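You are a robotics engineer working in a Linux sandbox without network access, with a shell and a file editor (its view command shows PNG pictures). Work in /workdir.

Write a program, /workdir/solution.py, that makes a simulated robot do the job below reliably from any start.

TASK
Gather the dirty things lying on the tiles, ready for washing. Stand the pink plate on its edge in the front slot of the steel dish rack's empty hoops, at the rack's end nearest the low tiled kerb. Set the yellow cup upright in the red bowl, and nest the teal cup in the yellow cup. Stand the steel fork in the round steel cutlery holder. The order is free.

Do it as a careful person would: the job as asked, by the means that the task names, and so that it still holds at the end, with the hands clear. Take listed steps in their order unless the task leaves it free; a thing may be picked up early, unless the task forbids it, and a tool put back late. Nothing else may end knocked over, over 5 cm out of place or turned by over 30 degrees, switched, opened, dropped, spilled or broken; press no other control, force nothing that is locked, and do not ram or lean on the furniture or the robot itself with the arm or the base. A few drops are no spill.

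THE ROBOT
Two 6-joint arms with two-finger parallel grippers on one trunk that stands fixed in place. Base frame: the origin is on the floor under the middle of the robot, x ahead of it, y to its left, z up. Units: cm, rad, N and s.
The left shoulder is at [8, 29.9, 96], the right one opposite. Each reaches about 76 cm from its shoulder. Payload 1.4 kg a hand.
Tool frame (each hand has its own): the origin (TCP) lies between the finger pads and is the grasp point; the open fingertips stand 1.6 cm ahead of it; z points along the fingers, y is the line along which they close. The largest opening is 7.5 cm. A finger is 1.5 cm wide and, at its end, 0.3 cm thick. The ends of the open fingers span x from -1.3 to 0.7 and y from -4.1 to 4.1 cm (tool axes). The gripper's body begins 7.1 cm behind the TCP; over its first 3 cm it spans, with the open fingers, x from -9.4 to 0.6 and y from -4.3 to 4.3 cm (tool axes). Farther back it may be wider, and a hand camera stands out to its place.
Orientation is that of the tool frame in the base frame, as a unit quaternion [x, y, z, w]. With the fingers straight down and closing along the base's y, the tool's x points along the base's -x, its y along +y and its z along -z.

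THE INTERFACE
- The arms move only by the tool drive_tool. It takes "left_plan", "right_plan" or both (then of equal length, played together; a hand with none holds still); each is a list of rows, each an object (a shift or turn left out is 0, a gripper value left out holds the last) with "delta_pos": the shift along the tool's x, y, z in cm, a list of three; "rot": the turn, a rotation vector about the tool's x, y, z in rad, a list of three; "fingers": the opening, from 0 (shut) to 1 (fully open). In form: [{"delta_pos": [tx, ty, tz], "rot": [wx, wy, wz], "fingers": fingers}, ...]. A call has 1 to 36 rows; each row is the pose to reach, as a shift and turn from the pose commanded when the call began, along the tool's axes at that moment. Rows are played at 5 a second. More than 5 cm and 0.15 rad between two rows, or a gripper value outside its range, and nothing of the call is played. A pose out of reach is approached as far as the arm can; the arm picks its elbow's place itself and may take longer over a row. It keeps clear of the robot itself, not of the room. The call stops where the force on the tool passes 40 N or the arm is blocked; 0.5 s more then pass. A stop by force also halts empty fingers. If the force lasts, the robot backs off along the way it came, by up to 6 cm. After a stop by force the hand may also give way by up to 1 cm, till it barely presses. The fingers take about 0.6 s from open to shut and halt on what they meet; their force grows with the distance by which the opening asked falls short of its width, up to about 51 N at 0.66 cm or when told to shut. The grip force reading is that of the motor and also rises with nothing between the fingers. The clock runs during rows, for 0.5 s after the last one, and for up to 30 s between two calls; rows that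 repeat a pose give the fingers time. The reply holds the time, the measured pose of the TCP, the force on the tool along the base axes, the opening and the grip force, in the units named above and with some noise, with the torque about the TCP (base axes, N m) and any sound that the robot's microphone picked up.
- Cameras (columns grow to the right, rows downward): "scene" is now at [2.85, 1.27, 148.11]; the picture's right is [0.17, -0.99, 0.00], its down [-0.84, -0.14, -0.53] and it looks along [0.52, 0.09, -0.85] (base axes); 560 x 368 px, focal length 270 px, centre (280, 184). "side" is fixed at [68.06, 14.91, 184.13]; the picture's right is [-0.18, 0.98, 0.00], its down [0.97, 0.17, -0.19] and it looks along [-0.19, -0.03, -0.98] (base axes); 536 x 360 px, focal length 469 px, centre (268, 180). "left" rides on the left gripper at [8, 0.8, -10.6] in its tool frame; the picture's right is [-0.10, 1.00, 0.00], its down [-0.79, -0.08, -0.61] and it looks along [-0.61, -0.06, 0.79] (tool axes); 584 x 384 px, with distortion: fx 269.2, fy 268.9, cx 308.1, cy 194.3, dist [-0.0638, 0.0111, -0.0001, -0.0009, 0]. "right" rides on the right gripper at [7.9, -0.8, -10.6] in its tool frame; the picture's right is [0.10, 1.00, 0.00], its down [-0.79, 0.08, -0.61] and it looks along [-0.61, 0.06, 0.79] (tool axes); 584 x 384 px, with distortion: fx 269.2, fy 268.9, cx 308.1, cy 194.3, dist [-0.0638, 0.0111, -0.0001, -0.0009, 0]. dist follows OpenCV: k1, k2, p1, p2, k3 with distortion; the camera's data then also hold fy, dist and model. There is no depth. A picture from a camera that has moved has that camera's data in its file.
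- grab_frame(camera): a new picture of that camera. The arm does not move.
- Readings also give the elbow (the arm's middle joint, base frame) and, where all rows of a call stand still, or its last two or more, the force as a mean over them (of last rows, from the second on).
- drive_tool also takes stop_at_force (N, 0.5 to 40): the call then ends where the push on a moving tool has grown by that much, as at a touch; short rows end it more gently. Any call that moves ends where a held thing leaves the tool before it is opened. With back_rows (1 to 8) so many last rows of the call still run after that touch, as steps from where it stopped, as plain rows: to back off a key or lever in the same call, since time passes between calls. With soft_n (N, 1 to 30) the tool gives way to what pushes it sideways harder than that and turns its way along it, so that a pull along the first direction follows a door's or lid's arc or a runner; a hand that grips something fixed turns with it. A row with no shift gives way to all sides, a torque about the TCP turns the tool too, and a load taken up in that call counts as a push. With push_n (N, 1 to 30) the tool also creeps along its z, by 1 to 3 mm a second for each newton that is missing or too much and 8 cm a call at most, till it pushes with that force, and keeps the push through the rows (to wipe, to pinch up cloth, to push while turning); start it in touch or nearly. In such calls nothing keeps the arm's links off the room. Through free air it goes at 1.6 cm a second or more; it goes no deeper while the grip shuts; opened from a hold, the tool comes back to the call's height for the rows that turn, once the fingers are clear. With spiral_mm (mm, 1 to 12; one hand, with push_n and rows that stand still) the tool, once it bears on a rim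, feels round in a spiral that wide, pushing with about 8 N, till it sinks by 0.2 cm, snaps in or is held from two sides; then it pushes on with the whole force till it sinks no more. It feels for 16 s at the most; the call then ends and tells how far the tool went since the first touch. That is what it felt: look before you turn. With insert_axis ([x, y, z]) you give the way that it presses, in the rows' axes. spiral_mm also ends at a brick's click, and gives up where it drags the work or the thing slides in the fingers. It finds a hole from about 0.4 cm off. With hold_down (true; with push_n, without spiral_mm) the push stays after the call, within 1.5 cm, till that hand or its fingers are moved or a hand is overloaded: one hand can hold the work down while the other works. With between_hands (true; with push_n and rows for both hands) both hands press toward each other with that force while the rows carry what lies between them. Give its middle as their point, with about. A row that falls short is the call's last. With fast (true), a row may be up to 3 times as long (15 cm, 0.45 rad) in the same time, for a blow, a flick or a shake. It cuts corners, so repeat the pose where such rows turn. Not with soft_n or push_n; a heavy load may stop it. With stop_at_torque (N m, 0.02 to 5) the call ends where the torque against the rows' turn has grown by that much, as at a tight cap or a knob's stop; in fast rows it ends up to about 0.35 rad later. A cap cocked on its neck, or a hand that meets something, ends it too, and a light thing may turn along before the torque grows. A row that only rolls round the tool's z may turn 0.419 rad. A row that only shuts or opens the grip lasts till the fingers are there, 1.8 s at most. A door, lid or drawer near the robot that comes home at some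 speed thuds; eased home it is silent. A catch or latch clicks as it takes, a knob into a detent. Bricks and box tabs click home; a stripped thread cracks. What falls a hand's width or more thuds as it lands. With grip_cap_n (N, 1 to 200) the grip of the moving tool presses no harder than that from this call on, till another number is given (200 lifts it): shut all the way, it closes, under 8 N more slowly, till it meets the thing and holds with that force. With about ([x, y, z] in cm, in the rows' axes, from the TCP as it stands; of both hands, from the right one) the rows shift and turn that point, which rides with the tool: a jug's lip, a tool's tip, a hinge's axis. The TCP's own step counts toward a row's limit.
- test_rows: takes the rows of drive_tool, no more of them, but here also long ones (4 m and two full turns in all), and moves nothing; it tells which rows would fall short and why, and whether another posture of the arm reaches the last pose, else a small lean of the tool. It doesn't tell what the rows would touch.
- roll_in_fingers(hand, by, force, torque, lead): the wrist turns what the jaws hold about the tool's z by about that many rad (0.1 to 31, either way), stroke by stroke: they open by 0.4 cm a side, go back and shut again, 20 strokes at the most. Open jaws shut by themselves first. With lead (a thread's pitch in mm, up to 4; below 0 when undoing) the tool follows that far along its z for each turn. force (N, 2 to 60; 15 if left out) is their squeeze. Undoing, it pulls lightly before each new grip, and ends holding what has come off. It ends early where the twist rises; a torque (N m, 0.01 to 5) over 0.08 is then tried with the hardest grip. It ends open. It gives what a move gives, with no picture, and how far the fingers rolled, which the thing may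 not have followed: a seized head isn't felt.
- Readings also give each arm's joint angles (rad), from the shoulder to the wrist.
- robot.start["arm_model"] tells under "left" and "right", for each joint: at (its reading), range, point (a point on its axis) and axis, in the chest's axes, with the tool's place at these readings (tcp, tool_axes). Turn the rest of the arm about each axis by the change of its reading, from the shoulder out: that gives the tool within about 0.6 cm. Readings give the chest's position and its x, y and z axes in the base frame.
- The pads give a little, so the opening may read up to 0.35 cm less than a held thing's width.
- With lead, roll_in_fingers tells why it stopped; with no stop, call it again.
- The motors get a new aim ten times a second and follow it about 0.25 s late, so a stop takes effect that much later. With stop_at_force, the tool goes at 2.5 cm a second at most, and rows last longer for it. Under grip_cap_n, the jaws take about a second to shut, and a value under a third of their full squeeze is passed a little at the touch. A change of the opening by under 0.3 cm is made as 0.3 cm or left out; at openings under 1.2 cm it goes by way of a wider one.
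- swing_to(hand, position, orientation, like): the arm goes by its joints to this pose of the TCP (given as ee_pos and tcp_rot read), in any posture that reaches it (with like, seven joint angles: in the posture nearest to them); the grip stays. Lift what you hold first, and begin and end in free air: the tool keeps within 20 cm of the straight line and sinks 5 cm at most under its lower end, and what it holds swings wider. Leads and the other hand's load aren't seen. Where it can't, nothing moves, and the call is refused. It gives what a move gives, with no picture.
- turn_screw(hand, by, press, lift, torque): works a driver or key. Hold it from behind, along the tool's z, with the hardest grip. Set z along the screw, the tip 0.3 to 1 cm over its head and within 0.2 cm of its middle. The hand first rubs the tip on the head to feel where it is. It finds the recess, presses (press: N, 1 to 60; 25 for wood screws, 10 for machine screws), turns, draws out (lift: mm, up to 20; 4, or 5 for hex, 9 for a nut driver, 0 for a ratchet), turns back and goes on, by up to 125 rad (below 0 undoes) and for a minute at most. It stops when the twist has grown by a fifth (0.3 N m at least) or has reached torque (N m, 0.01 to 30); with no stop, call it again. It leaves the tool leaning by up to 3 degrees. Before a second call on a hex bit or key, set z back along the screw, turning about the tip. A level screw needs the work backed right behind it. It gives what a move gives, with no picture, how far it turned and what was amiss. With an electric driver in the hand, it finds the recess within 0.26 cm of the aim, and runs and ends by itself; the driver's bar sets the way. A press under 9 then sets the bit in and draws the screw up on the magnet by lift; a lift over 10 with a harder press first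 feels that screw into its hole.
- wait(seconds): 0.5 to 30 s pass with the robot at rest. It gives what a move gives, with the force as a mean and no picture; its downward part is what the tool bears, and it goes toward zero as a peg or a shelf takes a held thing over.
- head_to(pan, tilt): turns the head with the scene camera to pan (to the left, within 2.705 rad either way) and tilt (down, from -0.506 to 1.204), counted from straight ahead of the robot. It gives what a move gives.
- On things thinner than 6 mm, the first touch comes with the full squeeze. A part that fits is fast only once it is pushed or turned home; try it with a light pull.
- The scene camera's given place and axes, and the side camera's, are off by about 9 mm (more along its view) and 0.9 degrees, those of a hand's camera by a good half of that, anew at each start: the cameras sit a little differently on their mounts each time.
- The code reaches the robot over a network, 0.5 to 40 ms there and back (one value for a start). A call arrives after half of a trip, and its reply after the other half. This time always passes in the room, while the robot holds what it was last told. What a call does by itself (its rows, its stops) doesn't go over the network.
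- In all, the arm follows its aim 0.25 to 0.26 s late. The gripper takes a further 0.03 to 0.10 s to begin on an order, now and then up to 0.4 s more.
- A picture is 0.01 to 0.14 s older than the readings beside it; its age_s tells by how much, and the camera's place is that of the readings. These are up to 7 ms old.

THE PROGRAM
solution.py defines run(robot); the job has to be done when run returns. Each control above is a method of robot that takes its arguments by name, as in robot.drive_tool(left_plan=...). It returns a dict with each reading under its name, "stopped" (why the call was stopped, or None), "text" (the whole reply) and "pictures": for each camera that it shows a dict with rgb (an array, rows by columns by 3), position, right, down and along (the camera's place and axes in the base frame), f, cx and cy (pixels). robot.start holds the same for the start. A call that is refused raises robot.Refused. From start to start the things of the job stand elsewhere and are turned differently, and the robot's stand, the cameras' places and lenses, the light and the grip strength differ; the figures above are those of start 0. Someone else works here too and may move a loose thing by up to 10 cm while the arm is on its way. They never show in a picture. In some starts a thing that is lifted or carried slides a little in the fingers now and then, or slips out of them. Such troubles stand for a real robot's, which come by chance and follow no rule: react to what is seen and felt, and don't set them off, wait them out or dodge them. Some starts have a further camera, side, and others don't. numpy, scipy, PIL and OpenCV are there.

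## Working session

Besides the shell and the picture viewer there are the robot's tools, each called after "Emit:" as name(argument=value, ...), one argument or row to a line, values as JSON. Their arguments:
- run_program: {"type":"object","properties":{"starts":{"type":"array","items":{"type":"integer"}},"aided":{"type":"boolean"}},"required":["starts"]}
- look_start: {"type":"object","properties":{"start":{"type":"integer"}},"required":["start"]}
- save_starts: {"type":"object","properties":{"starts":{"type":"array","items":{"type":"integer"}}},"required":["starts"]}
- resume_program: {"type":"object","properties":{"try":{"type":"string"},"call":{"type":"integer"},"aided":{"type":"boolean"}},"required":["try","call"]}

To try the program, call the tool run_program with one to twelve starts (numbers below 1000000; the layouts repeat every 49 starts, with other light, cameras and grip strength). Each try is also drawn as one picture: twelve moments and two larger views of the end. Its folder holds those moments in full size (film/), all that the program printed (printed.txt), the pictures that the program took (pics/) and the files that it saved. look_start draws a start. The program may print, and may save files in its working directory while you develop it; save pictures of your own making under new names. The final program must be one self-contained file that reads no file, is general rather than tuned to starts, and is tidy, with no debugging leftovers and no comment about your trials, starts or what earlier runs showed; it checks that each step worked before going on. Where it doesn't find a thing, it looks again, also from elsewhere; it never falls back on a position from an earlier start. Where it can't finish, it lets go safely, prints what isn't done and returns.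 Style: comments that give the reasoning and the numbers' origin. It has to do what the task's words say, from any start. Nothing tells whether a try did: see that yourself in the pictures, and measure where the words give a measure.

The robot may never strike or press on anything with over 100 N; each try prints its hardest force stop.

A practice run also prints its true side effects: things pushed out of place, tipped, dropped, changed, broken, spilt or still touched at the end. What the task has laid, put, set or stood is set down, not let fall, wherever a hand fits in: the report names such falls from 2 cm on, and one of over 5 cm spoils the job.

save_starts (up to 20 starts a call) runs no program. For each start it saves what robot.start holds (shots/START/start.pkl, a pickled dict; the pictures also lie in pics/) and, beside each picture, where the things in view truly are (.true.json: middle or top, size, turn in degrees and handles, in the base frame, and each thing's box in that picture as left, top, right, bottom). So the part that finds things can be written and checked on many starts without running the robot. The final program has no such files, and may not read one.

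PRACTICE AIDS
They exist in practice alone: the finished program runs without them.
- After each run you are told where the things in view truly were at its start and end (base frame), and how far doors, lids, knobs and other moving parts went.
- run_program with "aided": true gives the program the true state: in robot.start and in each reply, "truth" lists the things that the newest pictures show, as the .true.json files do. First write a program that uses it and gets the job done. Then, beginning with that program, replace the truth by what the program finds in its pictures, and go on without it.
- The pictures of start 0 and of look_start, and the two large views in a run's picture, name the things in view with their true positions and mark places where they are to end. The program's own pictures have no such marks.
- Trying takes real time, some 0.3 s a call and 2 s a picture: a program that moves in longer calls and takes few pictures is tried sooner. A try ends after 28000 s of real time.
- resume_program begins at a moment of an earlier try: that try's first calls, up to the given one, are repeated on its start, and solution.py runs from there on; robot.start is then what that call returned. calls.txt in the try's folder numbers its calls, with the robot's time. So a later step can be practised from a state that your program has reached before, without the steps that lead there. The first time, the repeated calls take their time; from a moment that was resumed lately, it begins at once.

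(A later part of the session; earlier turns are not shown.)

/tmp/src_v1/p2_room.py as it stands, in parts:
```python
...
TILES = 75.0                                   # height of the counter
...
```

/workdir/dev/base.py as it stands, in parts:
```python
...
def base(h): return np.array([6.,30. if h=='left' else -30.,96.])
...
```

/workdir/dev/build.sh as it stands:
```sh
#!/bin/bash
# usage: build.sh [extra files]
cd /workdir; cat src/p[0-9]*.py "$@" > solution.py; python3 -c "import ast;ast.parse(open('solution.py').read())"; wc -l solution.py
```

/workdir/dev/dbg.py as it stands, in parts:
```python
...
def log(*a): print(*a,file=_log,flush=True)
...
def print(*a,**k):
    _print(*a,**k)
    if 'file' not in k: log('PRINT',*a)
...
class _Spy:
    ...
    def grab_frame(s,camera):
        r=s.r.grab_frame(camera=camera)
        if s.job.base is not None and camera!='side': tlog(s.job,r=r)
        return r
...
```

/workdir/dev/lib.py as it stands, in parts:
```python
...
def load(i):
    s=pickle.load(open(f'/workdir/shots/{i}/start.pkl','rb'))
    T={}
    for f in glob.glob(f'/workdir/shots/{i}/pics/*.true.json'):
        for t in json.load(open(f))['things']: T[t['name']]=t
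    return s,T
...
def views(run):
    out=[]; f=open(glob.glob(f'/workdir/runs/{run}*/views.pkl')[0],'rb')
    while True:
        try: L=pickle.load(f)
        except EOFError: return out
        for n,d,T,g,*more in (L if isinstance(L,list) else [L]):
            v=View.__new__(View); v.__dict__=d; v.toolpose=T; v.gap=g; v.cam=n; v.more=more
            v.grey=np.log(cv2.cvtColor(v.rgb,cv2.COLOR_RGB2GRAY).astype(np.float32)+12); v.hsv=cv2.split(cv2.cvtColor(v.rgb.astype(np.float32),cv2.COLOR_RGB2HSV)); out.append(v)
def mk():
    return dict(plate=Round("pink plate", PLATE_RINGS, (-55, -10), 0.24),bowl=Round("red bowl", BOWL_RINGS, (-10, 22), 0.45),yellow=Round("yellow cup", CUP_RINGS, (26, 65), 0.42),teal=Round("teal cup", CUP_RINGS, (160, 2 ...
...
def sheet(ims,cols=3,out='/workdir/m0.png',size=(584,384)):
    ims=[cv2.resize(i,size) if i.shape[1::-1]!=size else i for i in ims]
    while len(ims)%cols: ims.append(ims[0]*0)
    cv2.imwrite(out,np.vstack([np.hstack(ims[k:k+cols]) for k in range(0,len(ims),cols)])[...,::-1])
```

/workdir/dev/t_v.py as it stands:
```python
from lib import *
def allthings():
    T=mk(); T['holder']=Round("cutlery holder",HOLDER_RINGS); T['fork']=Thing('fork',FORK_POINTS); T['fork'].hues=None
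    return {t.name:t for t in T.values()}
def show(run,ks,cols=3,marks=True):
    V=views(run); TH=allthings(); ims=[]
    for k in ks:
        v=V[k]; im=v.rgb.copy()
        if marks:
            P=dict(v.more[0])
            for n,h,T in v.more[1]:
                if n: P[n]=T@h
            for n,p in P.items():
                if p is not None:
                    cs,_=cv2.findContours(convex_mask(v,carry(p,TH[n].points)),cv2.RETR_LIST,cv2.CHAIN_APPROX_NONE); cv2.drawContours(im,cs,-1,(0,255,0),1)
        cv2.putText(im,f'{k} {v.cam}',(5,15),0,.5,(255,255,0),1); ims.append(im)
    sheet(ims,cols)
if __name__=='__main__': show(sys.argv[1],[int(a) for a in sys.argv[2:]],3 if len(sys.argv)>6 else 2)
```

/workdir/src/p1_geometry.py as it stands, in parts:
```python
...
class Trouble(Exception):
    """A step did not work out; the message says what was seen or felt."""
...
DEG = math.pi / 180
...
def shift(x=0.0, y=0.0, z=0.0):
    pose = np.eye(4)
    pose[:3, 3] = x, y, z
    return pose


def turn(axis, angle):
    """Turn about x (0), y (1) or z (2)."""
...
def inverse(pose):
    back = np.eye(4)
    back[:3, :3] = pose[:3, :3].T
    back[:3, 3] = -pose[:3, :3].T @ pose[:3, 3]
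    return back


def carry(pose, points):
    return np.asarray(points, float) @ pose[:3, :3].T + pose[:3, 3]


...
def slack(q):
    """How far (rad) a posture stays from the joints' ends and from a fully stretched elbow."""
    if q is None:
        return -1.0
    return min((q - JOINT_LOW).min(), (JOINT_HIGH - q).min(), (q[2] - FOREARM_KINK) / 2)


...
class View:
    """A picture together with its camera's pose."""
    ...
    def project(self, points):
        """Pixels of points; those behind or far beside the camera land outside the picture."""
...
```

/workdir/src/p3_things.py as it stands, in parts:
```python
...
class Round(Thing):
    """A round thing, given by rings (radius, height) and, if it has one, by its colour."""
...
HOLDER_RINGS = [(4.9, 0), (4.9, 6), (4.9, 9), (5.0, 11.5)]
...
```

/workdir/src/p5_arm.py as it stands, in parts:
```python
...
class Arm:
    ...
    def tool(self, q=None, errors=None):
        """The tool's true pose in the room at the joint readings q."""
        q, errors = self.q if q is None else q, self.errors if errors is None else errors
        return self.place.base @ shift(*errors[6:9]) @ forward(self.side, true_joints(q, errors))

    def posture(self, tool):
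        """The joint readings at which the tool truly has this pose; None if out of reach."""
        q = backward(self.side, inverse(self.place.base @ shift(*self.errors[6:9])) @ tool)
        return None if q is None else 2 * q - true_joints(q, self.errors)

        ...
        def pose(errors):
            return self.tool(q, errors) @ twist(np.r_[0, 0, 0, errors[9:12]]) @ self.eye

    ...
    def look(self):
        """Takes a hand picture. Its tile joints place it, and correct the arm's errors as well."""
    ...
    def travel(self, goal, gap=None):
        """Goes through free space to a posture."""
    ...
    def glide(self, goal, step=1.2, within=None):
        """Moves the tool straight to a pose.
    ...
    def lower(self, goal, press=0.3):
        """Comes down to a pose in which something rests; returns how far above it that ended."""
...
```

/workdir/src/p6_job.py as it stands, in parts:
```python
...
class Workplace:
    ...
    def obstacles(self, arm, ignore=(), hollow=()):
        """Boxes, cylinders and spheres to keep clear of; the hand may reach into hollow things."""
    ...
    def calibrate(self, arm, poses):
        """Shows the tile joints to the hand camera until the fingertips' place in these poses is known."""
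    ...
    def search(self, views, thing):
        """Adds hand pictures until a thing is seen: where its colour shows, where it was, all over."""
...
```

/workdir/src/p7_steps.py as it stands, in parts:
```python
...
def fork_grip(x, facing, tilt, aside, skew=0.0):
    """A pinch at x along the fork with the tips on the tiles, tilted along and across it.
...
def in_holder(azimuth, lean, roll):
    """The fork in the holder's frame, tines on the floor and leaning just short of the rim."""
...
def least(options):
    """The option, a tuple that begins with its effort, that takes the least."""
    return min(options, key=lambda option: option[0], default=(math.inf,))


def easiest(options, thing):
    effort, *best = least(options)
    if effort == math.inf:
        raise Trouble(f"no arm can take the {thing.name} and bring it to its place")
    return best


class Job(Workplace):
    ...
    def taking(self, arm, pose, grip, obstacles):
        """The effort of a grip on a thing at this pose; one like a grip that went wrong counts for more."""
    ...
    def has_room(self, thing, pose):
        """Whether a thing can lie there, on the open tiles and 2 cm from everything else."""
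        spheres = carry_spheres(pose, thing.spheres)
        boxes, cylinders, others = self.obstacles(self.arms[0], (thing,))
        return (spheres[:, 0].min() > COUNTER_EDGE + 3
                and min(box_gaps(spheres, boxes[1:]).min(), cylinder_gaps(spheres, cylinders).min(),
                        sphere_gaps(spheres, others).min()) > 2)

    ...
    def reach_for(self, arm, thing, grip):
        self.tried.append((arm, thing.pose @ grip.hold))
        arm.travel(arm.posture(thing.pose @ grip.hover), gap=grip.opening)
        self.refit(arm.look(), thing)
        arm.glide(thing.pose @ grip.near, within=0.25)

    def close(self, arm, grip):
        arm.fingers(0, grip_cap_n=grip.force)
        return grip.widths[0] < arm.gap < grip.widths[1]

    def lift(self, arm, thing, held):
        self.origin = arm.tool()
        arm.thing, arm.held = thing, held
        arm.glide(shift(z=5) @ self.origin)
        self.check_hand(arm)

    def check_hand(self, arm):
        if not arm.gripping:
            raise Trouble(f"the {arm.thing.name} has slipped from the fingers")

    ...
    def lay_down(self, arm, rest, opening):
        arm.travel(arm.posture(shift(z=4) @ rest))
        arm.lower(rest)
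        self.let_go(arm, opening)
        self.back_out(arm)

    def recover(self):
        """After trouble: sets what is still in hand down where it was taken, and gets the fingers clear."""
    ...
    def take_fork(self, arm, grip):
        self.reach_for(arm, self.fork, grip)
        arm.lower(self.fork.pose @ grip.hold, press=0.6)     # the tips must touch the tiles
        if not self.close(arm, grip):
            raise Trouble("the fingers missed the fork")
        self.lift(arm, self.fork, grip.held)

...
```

```bash
cd /workdir; awk '/>stand_fork/{p=1} p' runs/014_start34/log.txt | grep -v 'TRUE [^f]' | grep -v -E '^     (red|teal|yellow|pink|cutlery)' | cut -c1-200 | head -130
```

```text
>stand_fork
>move_fork  
>reach_for right fork 
   t=179.2 right 13 rows at [-52.89 -31.63  84.02] err [0.09 0.19 0.53] 1.1 deg F [-1.2 -0.9  1.4] gap 4.24 0.0 slack 0.59  
  look 26 right sd 0.18
>refit  fork
     -> [-53.01 -30.87  75.  ] -79
   t=180.9 right 5 rows at [-52.89 -32.04  78.55] err [0.2  0.04 0.05] 0.6 deg F [0.9 0.4 2.4] gap 4.24 0.1 slack 0.66  
   t=182.2 right 4 rows at [-52.86 -31.89  77.06] err [0.22 0.2  1.16] 2.2 deg F [-0.9 -0.2 11.6] gap 4.24 0.7 slack 0.65  
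   t=183.1 right 2 rows at [-52.87 -32.01  76.95] err [0.22 0.07 1.05] 2.1 deg F [-2.8 -1.7 15.7] gap 4.24 0.5 slack 0.65  
   t=184.2 fingers 0 -> 2.0 58.0 [-52.79 -31.66  77.1 ] F [-4.  -2.7 15.7]  
!move_fork: the fingers missed the fork
!stand_fork: the fingers missed the fork
PRINT fork: the fingers missed the fork
>recover
>let_go right 
   t=185.3 fingers 4.5 -> 4.48 0.1 [-52.09 -31.91  76.98] F [-2.4 -3.5 14. ]  
>back_out right
   t=186.9 right 5 rows at [-53.82 -34.78  79.44] err [-0.67  0.24 -2.57] 5.3 deg F [-0.1 -2.1 -2.8] gap 4.5 0.1 slack 0.61  
   t=188.0 right 3 rows at [-53.49 -34.98  81.95] err [-0.34  0.04 -0.06] 1.2 deg F [ 0.4 -1.1 -1.9] gap 4.5 0.0 slack 0.57  
>survey
   t=191.3 right 14 rows at [-48.33 -28.78 101.86] err [-0.13 -0.13 -0.  ] 0.8 deg F [-2.2  3.  -5. ] gap 4.5 0.1 slack 0.09  
      TRUE fork [-53.88 -29.21  76.1 ] tilt 0 yaw -90 [75.0, 77.2] 
  overview 27
>look_at  
   t=193.9 right 7 rows at [-31.44 -36.9   94.39] err [-0.12  0.27  0.87] 0.6 deg F [-4.3  9.3 -3.7] gap 4.5 0.0 slack 0.23  
  look 28 right sd 0.09
   t=196.6 right 7 rows at [-47.68 -29.13 101.41] err [ 0.53 -0.48 -0.45] 1.3 deg F [ 0.7 -4.2  3.1] gap 4.5 0.1 slack 0.10  
     fork ([-49.4, -41.9, 75.0], 127, 0) 
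>stand_fork
>move_fork  
>reach_for right fork 
   t=201.2 right 8 rows at [-52.41 -38.07  83.84] err [-0.27  0.05  0.19] 0.4 deg F [-0.2  0.2  2.8] gap 3.2 0.0 slack 0.59  
  look 29 right sd 0.13
>refit  fork
     -> [-51.1  -42.42  75.  ] 112
   t=203.3 right 7 rows at [-50.68 -43.33  78.66] err [-0.17  0.58  0.02] 0.7 deg F [0.9 3.9 1.4] gap 3.2 0.1 slack 0.73  
   t=204.0 right 1 rows at [-50.42 -44.12  78.67] err [ 0.09 -0.2   0.03] 0.3 deg F [-0.7  2.5 -0.9] gap 3.2 0.1 slack 0.75  
   t=205.3 right 4 rows at [-50.26 -44.44  77.31] err [ 0.24 -0.53  1.26] 0.9 deg F [ 0.8  4.7 13.3] gap 3.2 0.1 slack 0.74  
   t=206.2 right 2 rows at [-50.3  -44.41  77.24] err [ 0.2  -0.49  1.2 ] 0.9 deg F [ 1.7  4.5 25.7] gap 3.19 0.1 slack 0.73  
   t=207.3 fingers 0 -> 0.0 44.0 [-50.45 -44.61  77.21] F [ 0.8  4.5 23.3]  
!move_fork: the fingers missed the fork
!stand_fork: the fingers missed the fork
PRINT fork: the fingers missed the fork
>recover
>let_go right 
   t=209.0 fingers 2.5 -> 2.47 0.1 [-51.46 -44.53  77.36] F [-2.   1.4  4.4]  
>back_out right
   t=210.7 right 6 rows at [-51.63 -42.12  80.06] err [ 0.08  0.84 -3.08] 3.0 deg F [-0.8 -1.8 -2.7] gap 2.5 0.0 slack 0.70  
   t=211.8 right 3 rows at [-51.51 -42.89  83.16] err [0.2  0.08 0.02] 0.6 deg F [-0.8 -3.8 -2. ] gap 2.5 0.0 slack 0.77  
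>survey
   t=214.2 right 9 rows at [-48.18 -28.66 101.76] err [ 0.   -0.03 -0.06] 1.2 deg F [-2.1  2.7 -4.3] gap 2.5 0.1 slack 0.09  
  overview 30
>look_at  
   t=216.5 right 7 rows at [-31.39 -37.04  94.28] err [-0.06  0.13  0.76] 0.8 deg F [-5.3 10.  -3.5] gap 2.5 0.0 slack 0.23  
  look 31 right sd 0.08
>look_at  
   t=219.2 right 7 rows at [-48.52 -43.86  93.01] err [ 0.72 -0.14 -0.47] 1.1 deg F [-0.1 -3.9  0.2] gap 2.5 0.1 slack 0.16  
  look 32 right sd 0.09
   t=221.3 right 7 rows at [-48.12 -28.66 101.79] err [ 0.05 -0.03 -0.02] 1.0 deg F [-0.3 -4.9  1.3] gap 2.5 0.0 slack 0.09  
     fork ([-53.6, -28.9, 75.0], -89, 0) 
>stand_fork
>move_fork  
>reach_for right fork 
   t=227.1 right 16 rows at [-53.18 -35.73  83.91] err [-0.19  0.38  0.3 ] 0.7 deg F [0.6 0.1 1.4] gap 4.3 0.0 slack 0.27  
  look 33 right sd 0.11
>refit  fork
     -> [-53.61 -29.69  75.  ] -90
   t=228.8 right 5 rows at [-53.06 -36.91  78.61] err [ 0.09 -0.    0.  ] 0.4 deg F [0.5 0.5 2.3] gap 4.3 0.1 slack 0.25  
   t=230.1 right 4 rows at [-52.99 -37.03  77.53] err [ 0.16 -0.13  1.53] 0.6 deg F [ 3.7  1.8 20.1] gap 4.26 0.1 slack 0.27  
   t=231.0 right 2 rows at [-53.36 -36.82  77.25] err [-0.21  0.09  1.25] 1.7 deg F [ 7.5  1.1 32.1] gap 4.22 0.1 slack 0.27  
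   t=232.0 fingers 0 -> 0.0 0.2 [-52.5  -37.48  76.97] F [ 1.9 -0.3  1.9] stopped in row 2 (right hand): the force on the tool passed its limit at 65 N (the readings are from after the stop); the comm
!move_fork: the fingers missed the fork
!stand_fork: the fingers missed the fork
PRINT fork: the fingers missed the fork
>recover
>let_go right 
   t=233.1 fingers 2.5 -> 2.48 0.1 [-53.32 -37.06  77.33] F [ 1.4 -0.1  5.5]  
>back_out right
   t=234.8 right 6 rows at [-50.86 -38.3   82.05] err [ 0.35 -0.45 -0.84] 2.7 deg F [-0.7  0.5 -1.7] gap 2.5 0.0 slack 0.28  
   t=235.6 right 1 rows at [-50.99 -37.89  83.  ] err [ 0.22 -0.04  0.11] 0.5 deg F [-0.7  1.5 -1.5] gap 2.5 0.0 slack 0.29  
>survey
   t=239.3 right 16 rows at [-48.12 -28.79 101.54] err [ 0.07 -0.17 -0.28] 0.6 deg F [ 0.5 -3.4  0.2] gap 2.5 0.1 slack 0.09  
      TRUE fork [-54.77 -30.16  76.1 ] tilt 0 yaw -98 [75.0, 77.2] 
  overview 34
>look_at  
   t=241.6 right 7 rows at [-31.55 -36.6   94.35] err [-0.22  0.38  0.83] 0.6 deg F [-3.5  8.9 -1.5] gap 2.5 0.1 slack 0.23  
  look 35 right sd 0.08
>look_at  
   t=244.4 right 8 rows at [-51.69 -31.76  93.27] err [ 0.5  -0.29 -0.2 ] 0.9 deg F [ 1.7 -5.5  1.5] gap 2.5 0.1 slack 0.24  
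  look 36 right sd 0.08
   t=245.9 right 4 rows at [-48.48 -28.71 101.33] err [-0.29 -0.09 -0.47] 0.7 deg F [-0.6 -2.8  0.3] gap 2.5 0.2 slack 0.10  
     fork ([-54.3, -30.4, 75.0], -100, 0) 
>stand_fork
>move_fork  
>reach_for right fork 
   t=251.8 right 16 rows at [-53.74 -35.09  84.02] err [ 0.19 -0.07  0.52] 1.1 deg F [0.7 0.1 1.9] gap 4.3 0.0 slack 0.47  
  look 37 right sd 0.14
>refit  fork
     -> [-54.58 -30.99  75.  ] -100
   t=253.8 right 6 rows at [-55.92 -38.14  78.53] err [0.24 0.37 0.03] 1.0 deg F [1.4 0.8 0. ] gap 4.3 0.0 slack 0.37  
   t=254.5 right 1 rows at [-56.23 -38.56  78.4 ] err [-0.07 -0.04 -0.1 ] 0.4 deg F [2.1 1.4 1.6] gap 4.3 0.1 slack 0.36  
   t=255.8 right 4 rows at [-56.22 -38.63  77.35] err [-0.06 -0.12  1.45] 1.4 deg F [-1.5  3.8  9.6] gap 4.28 0.1 slack 0.36  
   t=256.7 right 2 rows at [-56.3  -38.66  77.2 ] err [-0.13 -0.15  1.3 ] 1.5 deg F [-5.1  2.4 19. ] gap 4.27 0.1 slack 0.35  
   t=258.2 fingers 0 -> 0.19 58.3 [-55.76 -38.57  77.15] F [-6.4 -0.7 15.3]  
>lift right fork 
   t=259.8 right 5 rows at [-55.98 -38.53  78.9 ] err [-0.22  0.04 -3.25] 4.9 deg F [-2.8 -3.  -2.6] gap 0.19 58.3 slack 0.39  
   t=261.5 right 5 rows at [-48.02 -28.53  80.7 ] err [-0.14  0.18  0.2 ] 0.8 deg F [-2.2 -4.5 -3.4] gap 0.19 58.2 slack 0.63  
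   t=263.2 right 6 rows at [-47.81 -28.26  77.05] err [0.07 0.45 0.85] 1.8 deg F [-1.   1.1  4.2] gap 0.18 57.9 slack 0.61  
   t=264.1 right 2 rows at [-47.66 -28.23  76.94] err [0.22 0.48 0.74] 2.4 deg F [-1.5  1.8  9.8] gap 0.18 58.2 slack 0.62  
>let_go right 
   t=265.2 fingers 3.2 -> 3.14 0.1 [-48.44 -27.6   77.05] F [-3.7  3.5 11.7]  
>back_out right
   t=266.8 right 5 rows at [-49.25 -31.28  80.66] err [ 0.59 -0.76 -1.44] 4.7 deg F [ 0.9 -0.2 -2.4] gap 3.18 0.0 slack 0.70  
   t=267.7 right 2 rows at [-49.91 -30.75  82.11] err [-0.07 -0.24  0.01] 0.7 deg F [ 0.  -0.8 -3. ] gap 3.18 0.0 slack 0.70  
>survey
   t=271.4 right 16 rows at [-48.37 -28.41 101.75] err [-0.18  0.21 -0.05] 0.6 deg F [-0.7 -0.1 -3.7] gap 3.18 0.0 slack 0.09  
      TRUE fork [-48.57 -19.17  75.9 ] tilt 99 yaw -88 [74.0, 77.8] 
  overview 38
>look_at  
   t=274.8 right 12 rows at [-40.35 -39.01 105.71] err [-0.25  0.03  0.39] 0.6 deg F [0.6 0.8 0.4] gap 3.18 0.0 slack 0.22  
  look 39 right sd 0.10
>look_at  
   t=277.7 right 8 rows at [-41.23 -20.86  93.57] err [0.29 0.02 0.09] 0.9 deg F [-3.7  1.8 -0.8] gap 3.18 0.0 slack 0.24  
  look 40 right sd 0.06
>look_at  
   t=280.1 right 8 rows at [-55.48 -27.66  97.54] err [ 0.26 -0.33  0.19] 1.1 deg F [ 2.1 -0.8  1.4] gap 3.18 0.0 slack 0.17  
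  look 41 right sd 0.09
   t=282.9 right 10 rows at [-48.49 -28.53 101.46] err [-0.33  0.15 -0.32] 0.8 deg F [-1.9  3.1 -2.5] gap 3.18 0.0 slack 0.09  
     fork ([-41.0, -22.6, 75.0], -160, 0) 
```

```bash
cd /workdir/dev; python3 t_v.py 014_start34 26 28 29 33 39 40
```

```text
(no output)
```

View /workdir/m0.png

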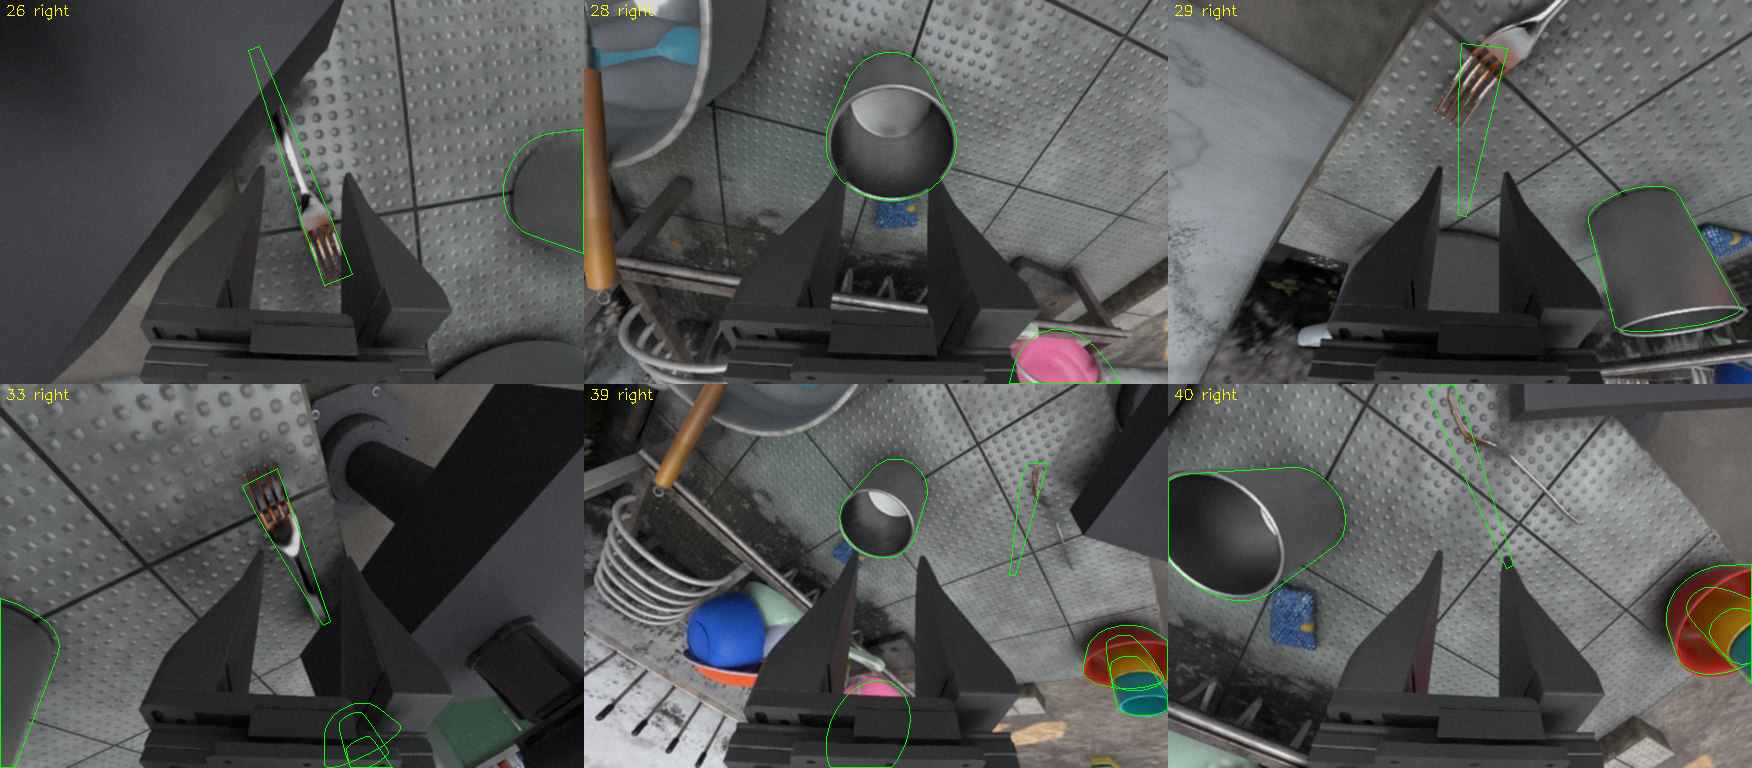

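```bash
cd /workdir; cat > dev/e_fork.py <<'E'

def _exp(self):
    fork=self.fork; rng=np.random.default_rng(int(abs(self.robot.start['head pan, tilt'][0]*1e4)))
    # bring it to the open
    def truth():
        t=[t for t in self.robot.grab_frame(camera='side').get('truth',[]) if t['name']=='fork']
        return t[0] if t else None
    res=open('res.txt','w')
    opts=[]
    for arm in self.arms:
        for x,y,yaw in itertools.product((-42,-36),(-20,-12,-4),range(0,360,30)):
            spot=shift(x,y,TILES)@turn(2,yaw*DEG)
            if self.has_room(fork,spot):
                ob=self.obstacles(arm,(fork,))
                e=sum(self.taking(arm,spot,fork_grip(xx,1,10*DEG,a*DEG),ob) for xx,a in((-5,20),(-5,-20),(0,0)))
                t=least((self.taking(arm,fork.pose,g,ob),g) for g in [fork_grip(0,f,tl*DEG,0) for f in (1,) for tl in (0,15,30)])
                if t[0]<math.inf: opts.append((e+t[0],arm,spot,t[1]))
    arm,spot,g=easiest(opts,fork)
    self.calibrate(arm,[fork.pose@g.hold]); self.take_fork(arm,g); self.lay_down(arm,spot@inverse(g.held),3.2)
    L=list(PARAMS); rng.shuffle(L)
    for x,aside,force,press in L:
        self.tried=[]
        g=fork_grip(x,1,10*DEG,aside*DEG); g.force=int(force); out=f'x={x} aside={aside} F={force} press={press}: '
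        try:
            t=truth()
            if t:
                c=carry(self.base,t['centre']); fork.pose=shift(c[0],c[1],TILES)@turn(2,t['yaw']*DEG+math.atan2(self.base[1,0],self.base[0,0]))
                if t['tilt']>30: print(out,'flipped',t['tilt'],file=res,flush=True); break
            try: self.reach_for(arm,fork,g)
            except Trouble: arm.glide(fork.pose@g.near,within=.25)
            arm.lower(fork.pose@g.hold,press=press); out+='z %.2f Fz %.0f '%(arm.tool()[2,3],self.reading[arm.name+'_force'][2])
            ok=self.close(arm,g); out+='gap %.2f '%arm.gap; arm.look()
            if not ok: raise Trouble('MISSED')
            self.lift(arm,fork,g.held); out+='lift %.2f '%arm.gap
            T=arm.tool(); up=shift(z=14)@T
            arm.glide(up,step=2.5)
            goal=arm.posture(shift(z=6)@up@turn(1,50*DEG)); 
            if slack(goal)<.07: goal=arm.posture(shift(z=6)@up@turn(1,-50*DEG))
            arm.travel(goal); self.check_hand(arm); out+='swung %.2f '%arm.gap
            t=truth(); arm.look()
            if t:
                P=arm.tool()@arm.held; out+='d %s dtilt %.0f '%(carry(inverse(arm.tool()),carry(self.base,t['centre']))-carry(arm.held,(0,0,1.1)),t['tilt']-math.acos(P[2,2])/DEG)
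            self.lay_down(arm,spot@inverse(g.held),3.2); out+='ok'
        except Trouble as tr:
            out+=str(tr)[:60]; self.recover()
        print(out,file=res,flush=True)
        arm.travel(arm.posture(shift(-8,0,18)@spot@g.hold@turn(2,0)))
    raise _Done
class _Done(BaseException): pass
Job.rack_plate=_exp
_run3=run
def run(robot):
    try: _run3(robot)
    except _Done: pass
PARAMS=list(itertools.product((-5,-3,-0.5),(0,20),(12,25,200),(0.6,)))+list(itertools.product((-5,-3),(0,),(12,200),(0.1,)))
E
dev/build.sh dev/dbg.py dev/e_fork.py; grep -h -B3 -A3 'left the' runs/012*/log.txt | grep -E 'fingers 0|left the|>lift' | cut -c1-150 | head -20
```

```text
1828 solution.py
   t=785.0 fingers 0 -> 0.42 58.1 [-53.79 -29.5   77.68] F [-1.  -3.9 16.6]  
>lift right fork 
   t=786.8 right 5 rows at [-53.43 -30.23  78.23] err [ 0.36 -0.73 -4.45] 6.4 deg F [ 0.  -0.6 -0.2] gap 0.0 40.4 slack 0.57 stopped in row 5 (right h
!lift: the right arm was stopped: stopped in row 5 (right hand): the held thing left the tool; the commanded pose is now the measured one
!move_fork: the right arm was stopped: stopped in row 5 (right hand): the held thing left the tool; the commanded pose is now the measured one
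!stand_fork: the right arm was stopped: stopped in row 5 (right hand): the held thing left the tool; the commanded pose is now the measured one
PRINT fork: the right arm was stopped: stopped in row 5 (right hand): the held thing left the tool; the commanded pose is now the measured one
   t=30.4 fingers 0 -> 0.36 23.5 [-26.66 -10.45  83.92] F [-0.3  0.7  2.8]  
>lift right yellow cup 
   t=33.9 right 14 rows at [-31.74  -2.78  90.09] err [22.93 -7.19 -1.61] 37.9 deg F [1.9 2.3 1.6] gap 0.07 0.0 slack 0.41 stopped in row 5 (right han
!set_yellow: the right arm was stopped: stopped in row 5 (right hand): the held thing left the tool; the commanded pose is now the measured one
PRINT yellow cup: the right arm was stopped: stopped in row 5 (right hand): the held thing left the tool; the commanded pose is now the measured one
```

Emit:
run_program(
  starts=[9,14,20,31],
  aided=true,
)

```text
start 9: the program ran to its end; ended at 318 s after 135 calls; force stops 0; side effects: none; picture: runs/015_start9/film.png
truly, at the start (base frame, cm): pink plate middle [55.3, 28.4, 76.7], turned -6.0 degrees; left front plate slot top [82.1, 23.1, 84.5], turned -83.0 degrees; yellow cup middle [59.2, 7.1, 79.0], turned -83.0 degrees; dirty bowl top [32.2, 24.4, 76.0], turned -89.0 degrees; teal cup middle [46.0, 1.1, 79.0], turned 94.0 degrees; dirty cup top [59.2, 7.1, 75.6], turned -83.0 degrees; fork middle [34.9, 0.9, 76.1], turned -92.0 degrees; spoon holder top [55.4, -13.4, 75.4], turned 166.0 degrees; big wash pot middle [53.9, -43.5, 81.3], turned -96.0 degrees; steel wok turner middle [62.2, -38.7, 85.1], turned -151.0 degrees; steel spoon holder middle [55.4, -13.4, 80.8], turned 166.0 degrees; red bowl middle [32.2, 24.4, 78.2], turned -89.0 degrees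; blue scouring sponge middle [70.0, -9.7, 75.9]
truly, at the end (base frame, cm): pink plate middle [55.3, 28.4, 76.7], turned -6.0 degrees; left front plate slot top [82.1, 23.1, 84.5], turned -83.0 degrees; yellow cup middle [32.6, 25.1, 80.0], turned 3.0 degrees; dirty bowl top [32.2, 24.4, 76.0], turned -89.0 degrees; teal cup middle [32.6, 25.1, 84.7], turned 50.0 degrees; dirty cup top [32.6, 25.1, 76.6], turned 3.0 degrees; fork middle [53.5, -10.9, 84.0], turned -52.0 degrees; red bowl middle [32.2, 24.4, 78.2], turned -89.0 degrees
truly, parts that move: blue tap lever turns from 0 (shut) to 90 (open) degrees: 0 at the start, 0 to 0 on the way, 0 at the end
pink plate: no arm can take the fork and bring it to its place
pink plate: no arm can take the fork and bring it to its place
pink plate: no arm can take the fork and bring it to its place
pink plate: no arm can take the fork and bring it to its place
pink plate: no arm can take the fork and bring it to its place
pink plate: no arm can take the fork and bring it to its place
pink plate: no arm can take the fork and bring it to its place
pink plate: no arm can take the fork and bring it to its place
Not done: pink plate

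start 14: the program ran to its end; ended at 336 s after 252 calls; force stops 0; side effects: none; picture: runs/015_start14/film.png
truly, at the start (base frame, cm): pink plate middle [52.8, 25.3, 76.7], turned -97.0 degrees; left front plate slot top [79.4, 19.2, 84.5], turned -90.0 degrees; yellow cup middle [50.4, 7.8, 79.0], turned 97.0 degrees; dirty bowl top [27.8, 23.9, 76.0], turned 91.0 degrees; teal cup middle [41.0, 8.1, 79.0], turned 89.0 degrees; dirty cup top [50.4, 7.8, 75.6], turned 97.0 degrees; fork middle [31.8, -13.1, 76.1], turned 33.0 degrees; spoon holder top [48.6, -5.3, 75.4], turned -16.0 degrees; steel wok turner middle [52.2, -39.7, 85.1], turned -158.0 degrees; big wash pot middle [43.4, -43.5, 81.3], turned -103.0 degrees; red bowl middle [27.8, 23.9, 78.2], turned 91.0 degrees; steel spoon holder middle [48.6, -5.3, 80.8], turned -16.0 degrees; blue scouring sponge middle [63.4, -11.9, 75.9]; old pipe offcut middle [75.0, -53.4, 74.8], turned -90.0 degrees
truly, at the end (base frame, cm): pink plate middle [52.8, 25.3, 76.7], turned -97.0 degrees; left front plate slot top [79.4, 19.2, 84.5], turned -90.0 degrees; yellow cup middle [27.8, 23.7, 80.0], turned 92.0 degrees; dirty bowl top [27.8, 23.9, 76.0], turned 91.0 degrees; teal cup middle [27.8, 23.7, 84.5], turned -139.0 degrees; dirty cup top [27.8, 23.7, 76.6], turned 92.0 degrees; fork middle [37.4, 8.0, 75.9], turned 26.0 degrees; spoon holder top [48.6, -5.3, 75.4], turned -16.0 degrees; red bowl middle [27.8, 23.9, 78.2], turned 91.0 degrees; steel spoon holder middle [48.6, -5.3, 80.8], turned -16.0 degrees; big wash pot middle [43.4, -43.5, 81.3], turned -103.0 degrees; steel wok turner middle [52.2, -39.7, 85.1], turned -158.0 degrees; blue scouring sponge middle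 [63.4, -11.9, 75.9]

start 20: the program ran to its end; ended at 272 s after 125 calls; force stops 0; side effects: none; picture: runs/015_start20/film.png
truly, at the start (base frame, cm): pink plate middle [55.8, 20.2, 76.7], turned 96.0 degrees; left front plate slot top [81.7, 18.0, 84.5], turned -84.0 degrees; yellow cup middle [58.7, 2.2, 79.0], turned -84.0 degrees; dirty bowl top [31.2, 6.0, 76.0], turned 7.0 degrees; teal cup middle [46.1, -0.4, 79.0], turned 20.0 degrees; dirty cup top [58.7, 2.2, 75.6], turned -84.0 degrees; fork middle [36.3, -21.5, 76.1], turned -44.0 degrees; spoon holder top [54.0, -10.4, 75.4], turned -84.0 degrees; red bowl middle [31.2, 6.0, 78.2], turned 7.0 degrees; steel spoon holder middle [54.0, -10.4, 80.8], turned -84.0 degrees
truly, at the end (base frame, cm): pink plate middle [55.8, 20.2, 76.7], turned 96.0 degrees; left front plate slot top [81.7, 18.0, 84.5], turned -84.0 degrees; yellow cup middle [31.6, 5.8, 80.0], turned -162.0 degrees; dirty bowl top [31.2, 6.0, 76.0], turned 7.0 degrees; teal cup middle [31.6, 5.8, 84.5], turned -60.0 degrees; dirty cup top [31.6, 5.8, 76.6], turned -162.0 degrees; fork middle [51.9, -12.7, 83.9], turned 44.0 degrees; spoon holder top [54.0, -10.4, 75.4], turned -84.0 degrees; big wash pot middle [52.8, -48.3, 81.3], turned -97.0 degrees; steel wok turner middle [61.2, -43.6, 85.1], turned -151.0 degrees; steel spoon holder middle [54.0, -10.4, 80.8], turned -84.0 degrees
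truly, parts that move: blue tap lever turns from 0 (shut) to 90 (open) degrees: 0 at the start, 0 to 0 on the way, 0 at the end
pink plate: no arm can take the fork and bring it to its place
pink plate: no arm can take the fork and bring it to its place
pink plate: no arm can take the fork and bring it to its place
fork: the right arm was stopped: stopped in row 5 (right hand): the held thing left the tool; the commanded pose is now the measured one
pink plate: no arm can take the fork and bring it to its place
pink plate: no arm can take the fork and bring it to its place
pink plate: no arm can take the fork and bring it to its place
pink plate: no arm can take the fork and bring it to its place
pink plate: no arm can take the fork and bring it to its place
Not done: pink plate

start 31: the program ran to its end; ended at 490 s after 416 calls; force stops 1, the hardest at 40 N; side effects: none; picture: runs/015_start31/film.png
truly, at the start (base frame, cm): pink plate middle [54.0, -10.3, 76.7], turned 87.0 degrees; left front plate slot top [80.8, -14.3, 84.5], turned -87.0 degrees; yellow cup middle [56.9, -28.7, 79.0], turned -87.0 degrees; dirty bowl top [30.9, -8.4, 76.0], turned 14.0 degrees; teal cup middle [47.8, -31.1, 79.0], turned -2.0 degrees; dirty cup top [56.9, -28.7, 75.6], turned -87.0 degrees; fork middle [30.4, -32.1, 76.1], turned 115.0 degrees; red bowl middle [30.9, -8.4, 78.2], turned 14.0 degrees; steel spoon holder middle [52.3, -49.5, 80.8], turned 69.0 degrees
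truly, at the end (base frame, cm): pink plate middle [54.0, -10.3, 76.7], turned 87.0 degrees; left front plate slot top [80.8, -14.3, 84.5], turned -87.0 degrees; yellow cup middle [31.4, -7.8, 80.0], turned -134.0 degrees; dirty bowl top [30.9, -8.4, 76.0], turned 14.0 degrees; teal cup middle [31.4, -7.9, 84.9], turned 63.0 degrees; dirty cup top [31.4, -7.8, 76.6], turned -134.0 degrees; fork middle [42.1, -36.5, 76.1], turned -89.0 degrees; red bowl middle [30.9, -8.4, 78.2], turned 14.0 degrees; steel spoon holder middle [52.3, -49.5, 80.8], turned 69.0 degrees; blue scouring sponge middle [66.4, -46.2, 75.9]
```

```bash
cd /workdir; for s in 14 31; do echo == $s; cat runs/015_start$s/res.txt; done; grep -A12 '>reach_for .* fork' runs/015_start20/log.txt | grep -v TRUE | cut -c1-160 | head -14
```

```text
== 14
x=-5 aside=0 F=200 press=0.1: z 76.66 Fz 2 gap 0.92 lift 0.92 swung 0.92 d [ 0.07 -0.31  0.4 ] dtilt -0 ok
x=-0.5 aside=0 F=25 press=0.6: z 76.59 Fz 6 gap 0.72 lift 0.72 swung 0.70 d [ 0.23 -0.32  0.49] dtilt -4 ok
x=-5 aside=0 F=25 press=0.6: z 76.67 Fz 7 gap 0.96 lift 0.96 swung 0.96 d [ 0.58 -0.33  0.55] dtilt -1 ok
x=-3 aside=20 F=25 press=0.6: z 77.07 Fz 7 gap 0.00 MISSED
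x=-3 aside=0 F=12 press=0.6: z 76.65 Fz 6 gap 0.86 lift 0.86 swung 0.86 d [ 0.08 -0.34  0.92] dtilt -8 ok
x=-5 aside=0 F=200 press=0.6: z 76.74 Fz 1 gap 0.92 lift 0.92 swung 0.92 d [ 0.34 -0.35  0.53] dtilt -0 ok
x=-3 aside=0 F=25 press=0.6: z 76.64 Fz 6 gap 0.88 lift 0.86 swung 0.86 d [ 0.29 -0.34  0.72] dtilt -5 ok
x=-3 aside=20 F=12 press=0.6: z 77.03 Fz 9 gap 0.86 lift 0.86 the left arm cannot reach
x=-5 aside=20 F=200 press=0.6: z 77.09 Fz 9 gap 0.00 MISSED
x=-0.5 aside=0 F=12 press=0.6: z 76.57 Fz 5 gap 0.76 the left arm was stopped: stopped in row 5 (left hand): the 
x=-0.5 aside=20 F=200 press=0.6: z 77.02 Fz 10 gap 0.68 lift 0.68 swung 0.20 d [ 0.16 -0.19  1.29] dtilt 19 ok
x=-3 aside=0 F=200 press=0.1:  flipped 99
== 31
x=-3 aside=20 F=12 press=0.6: z 77.05 Fz 29 gap 0.00 MISSED
x=-5 aside=0 F=12 press=0.6: z 76.65 Fz 6 gap 0.97 lift 0.97 swung 0.97 d [-0.43  0.63  0.83] dtilt 8 ok
x=-0.5 aside=0 F=12 press=0.6: z 76.63 Fz 6 gap 0.74 lift 0.74 swung 0.74 d [0.57 0.69 0.23] dtilt 0 ok
x=-3 aside=0 F=25 press=0.6: z 76.63 Fz 6 gap 0.90 lift 0.90 swung 0.90 d [0.49 0.58 0.68] dtilt 6 ok
x=-3 aside=20 F=200 press=0.6: z 77.09 Fz 28 gap 0.00 MISSED
x=-3 aside=0 F=200 press=0.1: z 76.66 Fz 3 gap 0.84 lift 0.84 swung 0.84 d [0.17 0.8  0.02] dtilt -0 the right arm was stopped: stopped in row 3 (right hand): th
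x=-5 aside=20 F=12 press=0.6: z 77.09 Fz 17 gap 0.07 MISSED
x=-5 aside=20 F=200 press=0.6: z 77.16 Fz 10 gap 0.00 MISSED
x=-3 aside=0 F=12 press=0.6: z 76.70 Fz 4 gap 0.90 the fork has slipped from the fingers
x=-0.5 aside=20 F=25 press=0.6: z 77.10 Fz 11 gap 0.71 lift 0.70 swung 0.70 d [ 0.7   0.97 -0.24] dtilt 1 ok
x=-3 aside=0 F=200 press=0.6: z 76.63 Fz 6 gap 0.84 the right arm was stopped: stopped in row 5 (right hand): th
x=-5 aside=0 F=200 press=0.1: z 76.77 Fz 2 gap 0.92 lift 0.92 swung 0.92 d [0.66 0.69 0.66] dtilt 4 the right arm was stopped: stopped in row 5 (right hand): th
x=-0.5 aside=20 F=200 press=0.6: z 77.11 Fz 25 gap 0.63 lift 0.62 swung 0.62 d [-0.45  0.93 -0.1 ] dtilt -2 ok
x=-5 aside=0 F=12 press=0.1: z 76.76 Fz 2 gap 0.97 lift 0.97 swung 0.97 d [-0.46  0.72  1.19] dtilt 12 ok
x=-0.5 aside=0 F=200 press=0.6: z 76.61 Fz 8 gap 0.73 lift 0.71 swung 0.71 d [0.58 0.62 0.19] dtilt 0 ok
x=-0.5 aside=20 F=12 press=0.6: z 77.17 Fz 21 gap 1.05 the fork has slipped from the fingers
x=-5 aside=0 F=200 press=0.6: z 76.66 Fz 5 gap 0.92 lift 0.92 swung 0.92 d [0.06 0.55 0.09] dtilt 0 the right arm was stopped: stopped in row 7 (right hand): th
x=-0.5 aside=0 F=25 press=0.6: z 76.69 Fz 4 gap 0.71 lift 0.71 swung 0.71 d [0.09 0.69 0.07] dtilt -0 ok
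x=-3 aside=0 F=12 press=0.1: z 76.81 Fz 4 gap 0.85 lift 0.85 swung 0.85 d [-0.61  0.59 -0.  ] dtilt -1 ok
x=-5 aside=20 F=25 press=0.6: z 77.09 Fz 26 gap 0.00 MISSED
x=-3 aside=20 F=25 press=0.6: z 77.10 Fz 28 gap 0.00 MISSED
x=-5 aside=0 F=25 press=0.6: z 77.06 Fz 11 gap 0.00 MISSED
>reach_for right fork 
   t=149.0 right 11 rows at [-50.78 -32.86  83.62] err [-0.23  0.19  0.12] 0.9 deg F [-3.2 -1.8  0. ] gap 3.23 0.0 slack 0.38  
  look 23 right sd 0.16
>refit  fork
     -> [-49.14 -34.75  75.  ] -49
   t=150.9 right 6 rows at [-52.74 -30.71  78.5 ] err [ 0.14 -0.33 -0.  ] 0.5 deg F [-0.5 -4.4  2.7] gap 3.23 0.0 slack 0.55  
   t=151.6 right 1 rows at [-52.76 -30.23  78.59] err [0.12 0.16 0.09] 0.1 deg F [-0.8 -2.3  1.6] gap 3.23 0.0 slack 0.56  
   t=152.9 right 4 rows at [-52.68 -30.21  76.71] err [0.2  0.17 0.81] 1.4 deg F [-2.4 -0.7  9.6] gap 3.23 0.1 slack 0.57  
   t=154.1 fingers 0 -> 0.93 54.9 [-52.9  -30.5   76.69] F [-2.2  0.1  6.7]  
>lift right fork 
   t=155.9 right 5 rows at [-53.14 -30.75  80.4 ] err [-0.24 -0.25 -1.29] 0.9 deg F [0.1 0.7 0.6] gap 0.0 40.5 slack 0.57 stopped in row 5 (right hand): the hel
!lift: the right arm was stopped: stopped in row 5 (right hand): the held thing left the tool; the commanded pose is now the measured one
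!stand_fork: the right arm was stopped: stopped in row 5 (right hand): the held thing left the tool; the commanded pose is now the measured one
--
```

```bash
cd /workdir; grep -B4 -A1 'left the tool' runs/015_start31/log.txt | grep -E 't=|TRUE fork' | sed 's/stopped in row/ROW/; s/(right hand).*//' | cut -c1-150; grep -B3 -A3 'at 40 N' runs/015_start31/log.txt | grep t= | cut -c1-150; python3 - <<'E'
import sys; sys.path.insert(0,'dev')
from lib import *
for tilt in (0,10,30):
  for lean in (18,28):
    P=in_holder(0,lean*DEG,0)@fork_grip(-5,1,tilt*DEG,0).hold; print(tilt,lean,P[:3,3],P[:3,2],P[:3,0])
s,T=load(9); print(T['fork'])
E
```

```text
   t=201.7 right 6 rows at [-39.89 -18.02  94.8 ] err [-0.11 -0.    0.14] 0.1 deg F [-0.7 -0.1 -2.5] gap 0.84 58.1 slack 0.18  
   t=203.0 right 9 rows at [-40.42 -17.82  96.22] err [-0.64  0.19 -4.43] 30.3 deg F [-8.4  1.1 -3.9] gap 0.84 57.7 slack 0.00  ['right hand out of re
      TRUE fork [-41.62 -20.76  94.6 ] tilt 20 yaw -97 [90.2, 98.9]   IN HAND est-true [ 0.81  0.09 -0.02] est tilt 20
   t=204.6 right 7 rows at [-40.85 -18.31  91.13] err [ 1.15 -1.57 10.46] 14.5 deg F [ 0.4 -0.2 -0.9] gap 0.0 44.6 slack 0.16 ROW 3 
   t=281.7 right 4 rows at [-41.25 -17.3   76.63] err [0.19 0.04 0.55] 0.3 deg F [-0.8  0.6  5.5] gap 3.19 0.4 slack 0.60  
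   t=282.8 fingers 0 -> 0.84 58.0 [-41.39 -17.34  76.6 ] F [-0.3  0.6  5.3]  
   t=284.7 right 5 rows at [-41.78 -17.35  80.27] err [-0.39 -0.02 -1.34] 0.9 deg F [ 0.  -0.1  0. ] gap 0.0 44.5 slack 0.61 ROW 5 
   t=299.0 right 6 rows at [-42.75 -14.69  94.84] err [-0.08 -0.08  0.03] 0.1 deg F [-1.2 -0.8 -2.7] gap 0.92 58.4 slack 0.23  
   t=300.5 right 9 rows at [-43.44 -14.39  96.83] err [-0.77  0.22 -3.99] 25.0 deg F [-6.4  2.2 -3.8] gap 0.92 57.8 slack 0.01  ['right hand out of re
      TRUE fork [-44.37 -19.36  93.3 ] tilt 30 yaw -91 [87.5, 99.1]   IN HAND est-true [0.75 0.47 0.75] est tilt 26
   t=302.1 right 7 rows at [-41.38 -14.77  85.91] err [ 0.63 -0.04  5.24] 6.8 deg F [1.6 0.7 1.1] gap 0.0 44.3 slack 0.53 ROW 5 
   t=395.9 right 6 rows at [-43.23 -15.62  94.37] err [ 0.04  0.   -0.03] 0.1 deg F [-0.3 -0.1 -3.2] gap 0.92 57.8 slack 0.27  
   t=397.4 right 9 rows at [-43.83 -15.53  96.33] err [-0.57  0.09 -4.08] 25.8 deg F [-6.4  1.4 -3.6] gap 0.92 58.1 slack 0.01  ['right hand out of re
      TRUE fork [-44.4  -20.16  93.6 ] tilt 25 yaw -88 [88.5, 98.8]   IN HAND est-true [0.55 0.07 0.04] est tilt 25
   t=399.5 right 7 rows at [-41.53 -14.83  81.14] err [ 0.47 -0.1   0.46] 1.0 deg F [ 1.1 -0.6  0.8] gap 0.0 44.4 slack 0.61 ROW 7 
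   t=376.0 right 1 rows at [-42.96 -20.14  78.37] err [-0.26  0.05 -0.22] 0.5 deg F [ 0.   0.1 -3.5] gap 3.22 0.2 slack 0.40  
   t=377.1 right 3 rows at [-42.16 -20.3   77.22] err [ 0.54 -0.11  1.24] 1.3 deg F [-3.5  1.1  9. ] gap 3.22 0.4 slack 0.40  
   t=378.1 right 2 rows at [-42.14 -20.26  77.17] err [ 0.56 -0.06  1.19] 2.2 deg F [-7.3  5.5 20.7] gap 3.22 0.2 slack 0.40  
   t=380.0 fingers 0 -> 1.05 0.1 [-42.87 -20.31  76.88] F [-0.2  0.2  1.2] stopped in row 1 (right hand): the force on the tool passed its limit at 40
0 18 [ 4.65  0.   14.05] [-0.92  0.    0.4 ] [-0.4   0.   -0.92]
0 28 [ 4.65  0.   12.9 ] [-0.84  0.    0.55] [-0.55  0.   -0.84]
10 18 [ 4.74  0.   14.3 ] [-0.97  0.    0.23] [-0.23  0.   -0.97]
10 28 [ 4.77  0.   13.13] [-0.92  0.    0.4 ] [-0.4   0.   -0.92]
30 18 [ 4.77  0.   14.82] [-0.99  0.   -0.12] [ 0.12  0.   -0.99]
30 28 [ 4.89  0.   13.64] [-1.    0.    0.06] [-0.06  0.   -1.  ]
{'name': 'fork', 'centre': [34.9, 0.9, 76.1], 'size': [19.5, 2.5, 2.2], 'yaw': -92.0, 'tilt': 0, 'foot_top_z': [75.0, 77.2], 'handles': [[35.0, 3.6, 75.7]], 'box': [-5, 187, 90, 213]}
```

```bash
cd /workdir/dev; cat > fset.py <<'E'
from lib import *
import re
def build():
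    out=[]
    for d in sorted(glob.glob('/workdir/runs/0[1-9][0-9]_start*')):
        n=os.path.basename(d)
        if n<'012' or not os.path.exists(d+'/views.pkl'): continue
        V=views(n+'/../'+n if 0 else n[:-1]+'['+n[-1]+']/../'+n) if 0 else None
        f=open(d+'/views.pkl','rb'); V=[]
        while True:
            try: V.append(pickle.load(f))
            except EOFError: break
        tr=None; cnt={}
        for l in open(d+'/log.txt'):
            m=re.search(r'TRUE fork \[(.*?)\] tilt (\d+) yaw (-?\d+)',l)
            if m: tr=(np.array(m[1].split(),float),int(m[2]),int(m[3]))
            m=re.match(r'  (look|overview) (\d+)',l)
            if m and tr is not None:
                k=int(m[2]); cam,dd,T,g,P,A=V[k]
                if any(a[0]=='fork' for a in A) or (g is not None and g<2): continue
                key=(cam=='scene',tuple(tr[0].round(0)),tr[1]); cnt[key]=cnt.get(key,0)+1
                if cnt[key]>(2 if cam=='scene' else 9): continue
                out.append((n,k,cam,dd,P,tr))
    pickle.dump(out,open('/workdir/dev/fset.pkl','wb')); print(len(out))
def mkview(d):
    v=View.__new__(View); v.__dict__=dict(d)
    v.grey=np.log(cv2.cvtColor(v.rgb,cv2.COLOR_RGB2GRAY).astype(np.float32)+12); v.hsv=cv2.split(cv2.cvtColor(v.rgb.astype(np.float32),cv2.COLOR_RGB2HSV)); return v
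def others(P):
    T=mk(); T['holder']=Round("cutlery holder",HOLDER_RINGS); L=[]
    for t in T.values(): t.pose=P.get(t.name); L.append(t)
    return L
if __name__=='__main__':
    build()
    import collections
    print(collections.Counter((s[2]=='scene',s[5][1] if s[5][0][2]<78 else 'holder') for s in pickle.load(open('/workdir/dev/fset.pkl','rb'))))
E
python3 fset.py; cat > t_crop3.py <<'E'
from fset import *
S=pickle.load(open('fset.pkl','rb')); ims=[]
for n,k,cam,d,P,tr in S:
    if tr[1]>30 and tr[0][2]<78:
        v=mkview(d); c=v.project(tr[0]); 
        if 20<c[0]<560 and 20<c[1]<360:
            r=13*v.focal[0]/np.linalg.norm(tr[0]-v.pose[:3,3]); im=cv2.resize(cv2.getRectSubPix(v.rgb,(int(2*r),int(2*r)),tuple(map(float,c))),(360,360),interpolation=cv2.INTER_CUBIC)
            cv2.putText(im,f'{n[2:]} {k} {tr[1]}',(5,15),0,.5,(255,255,0),1); ims.append(im)
print(len(ims)); sheet(ims[:10],5,size=(360,360))
E
python3 t_crop3.py
```

```text
419
Counter({(False, 0): 284, (True, 0): 67, (False, 'holder'): 35, (True, 'holder'): 22, (False, 99): 9, (True, 99): 2})
9
```

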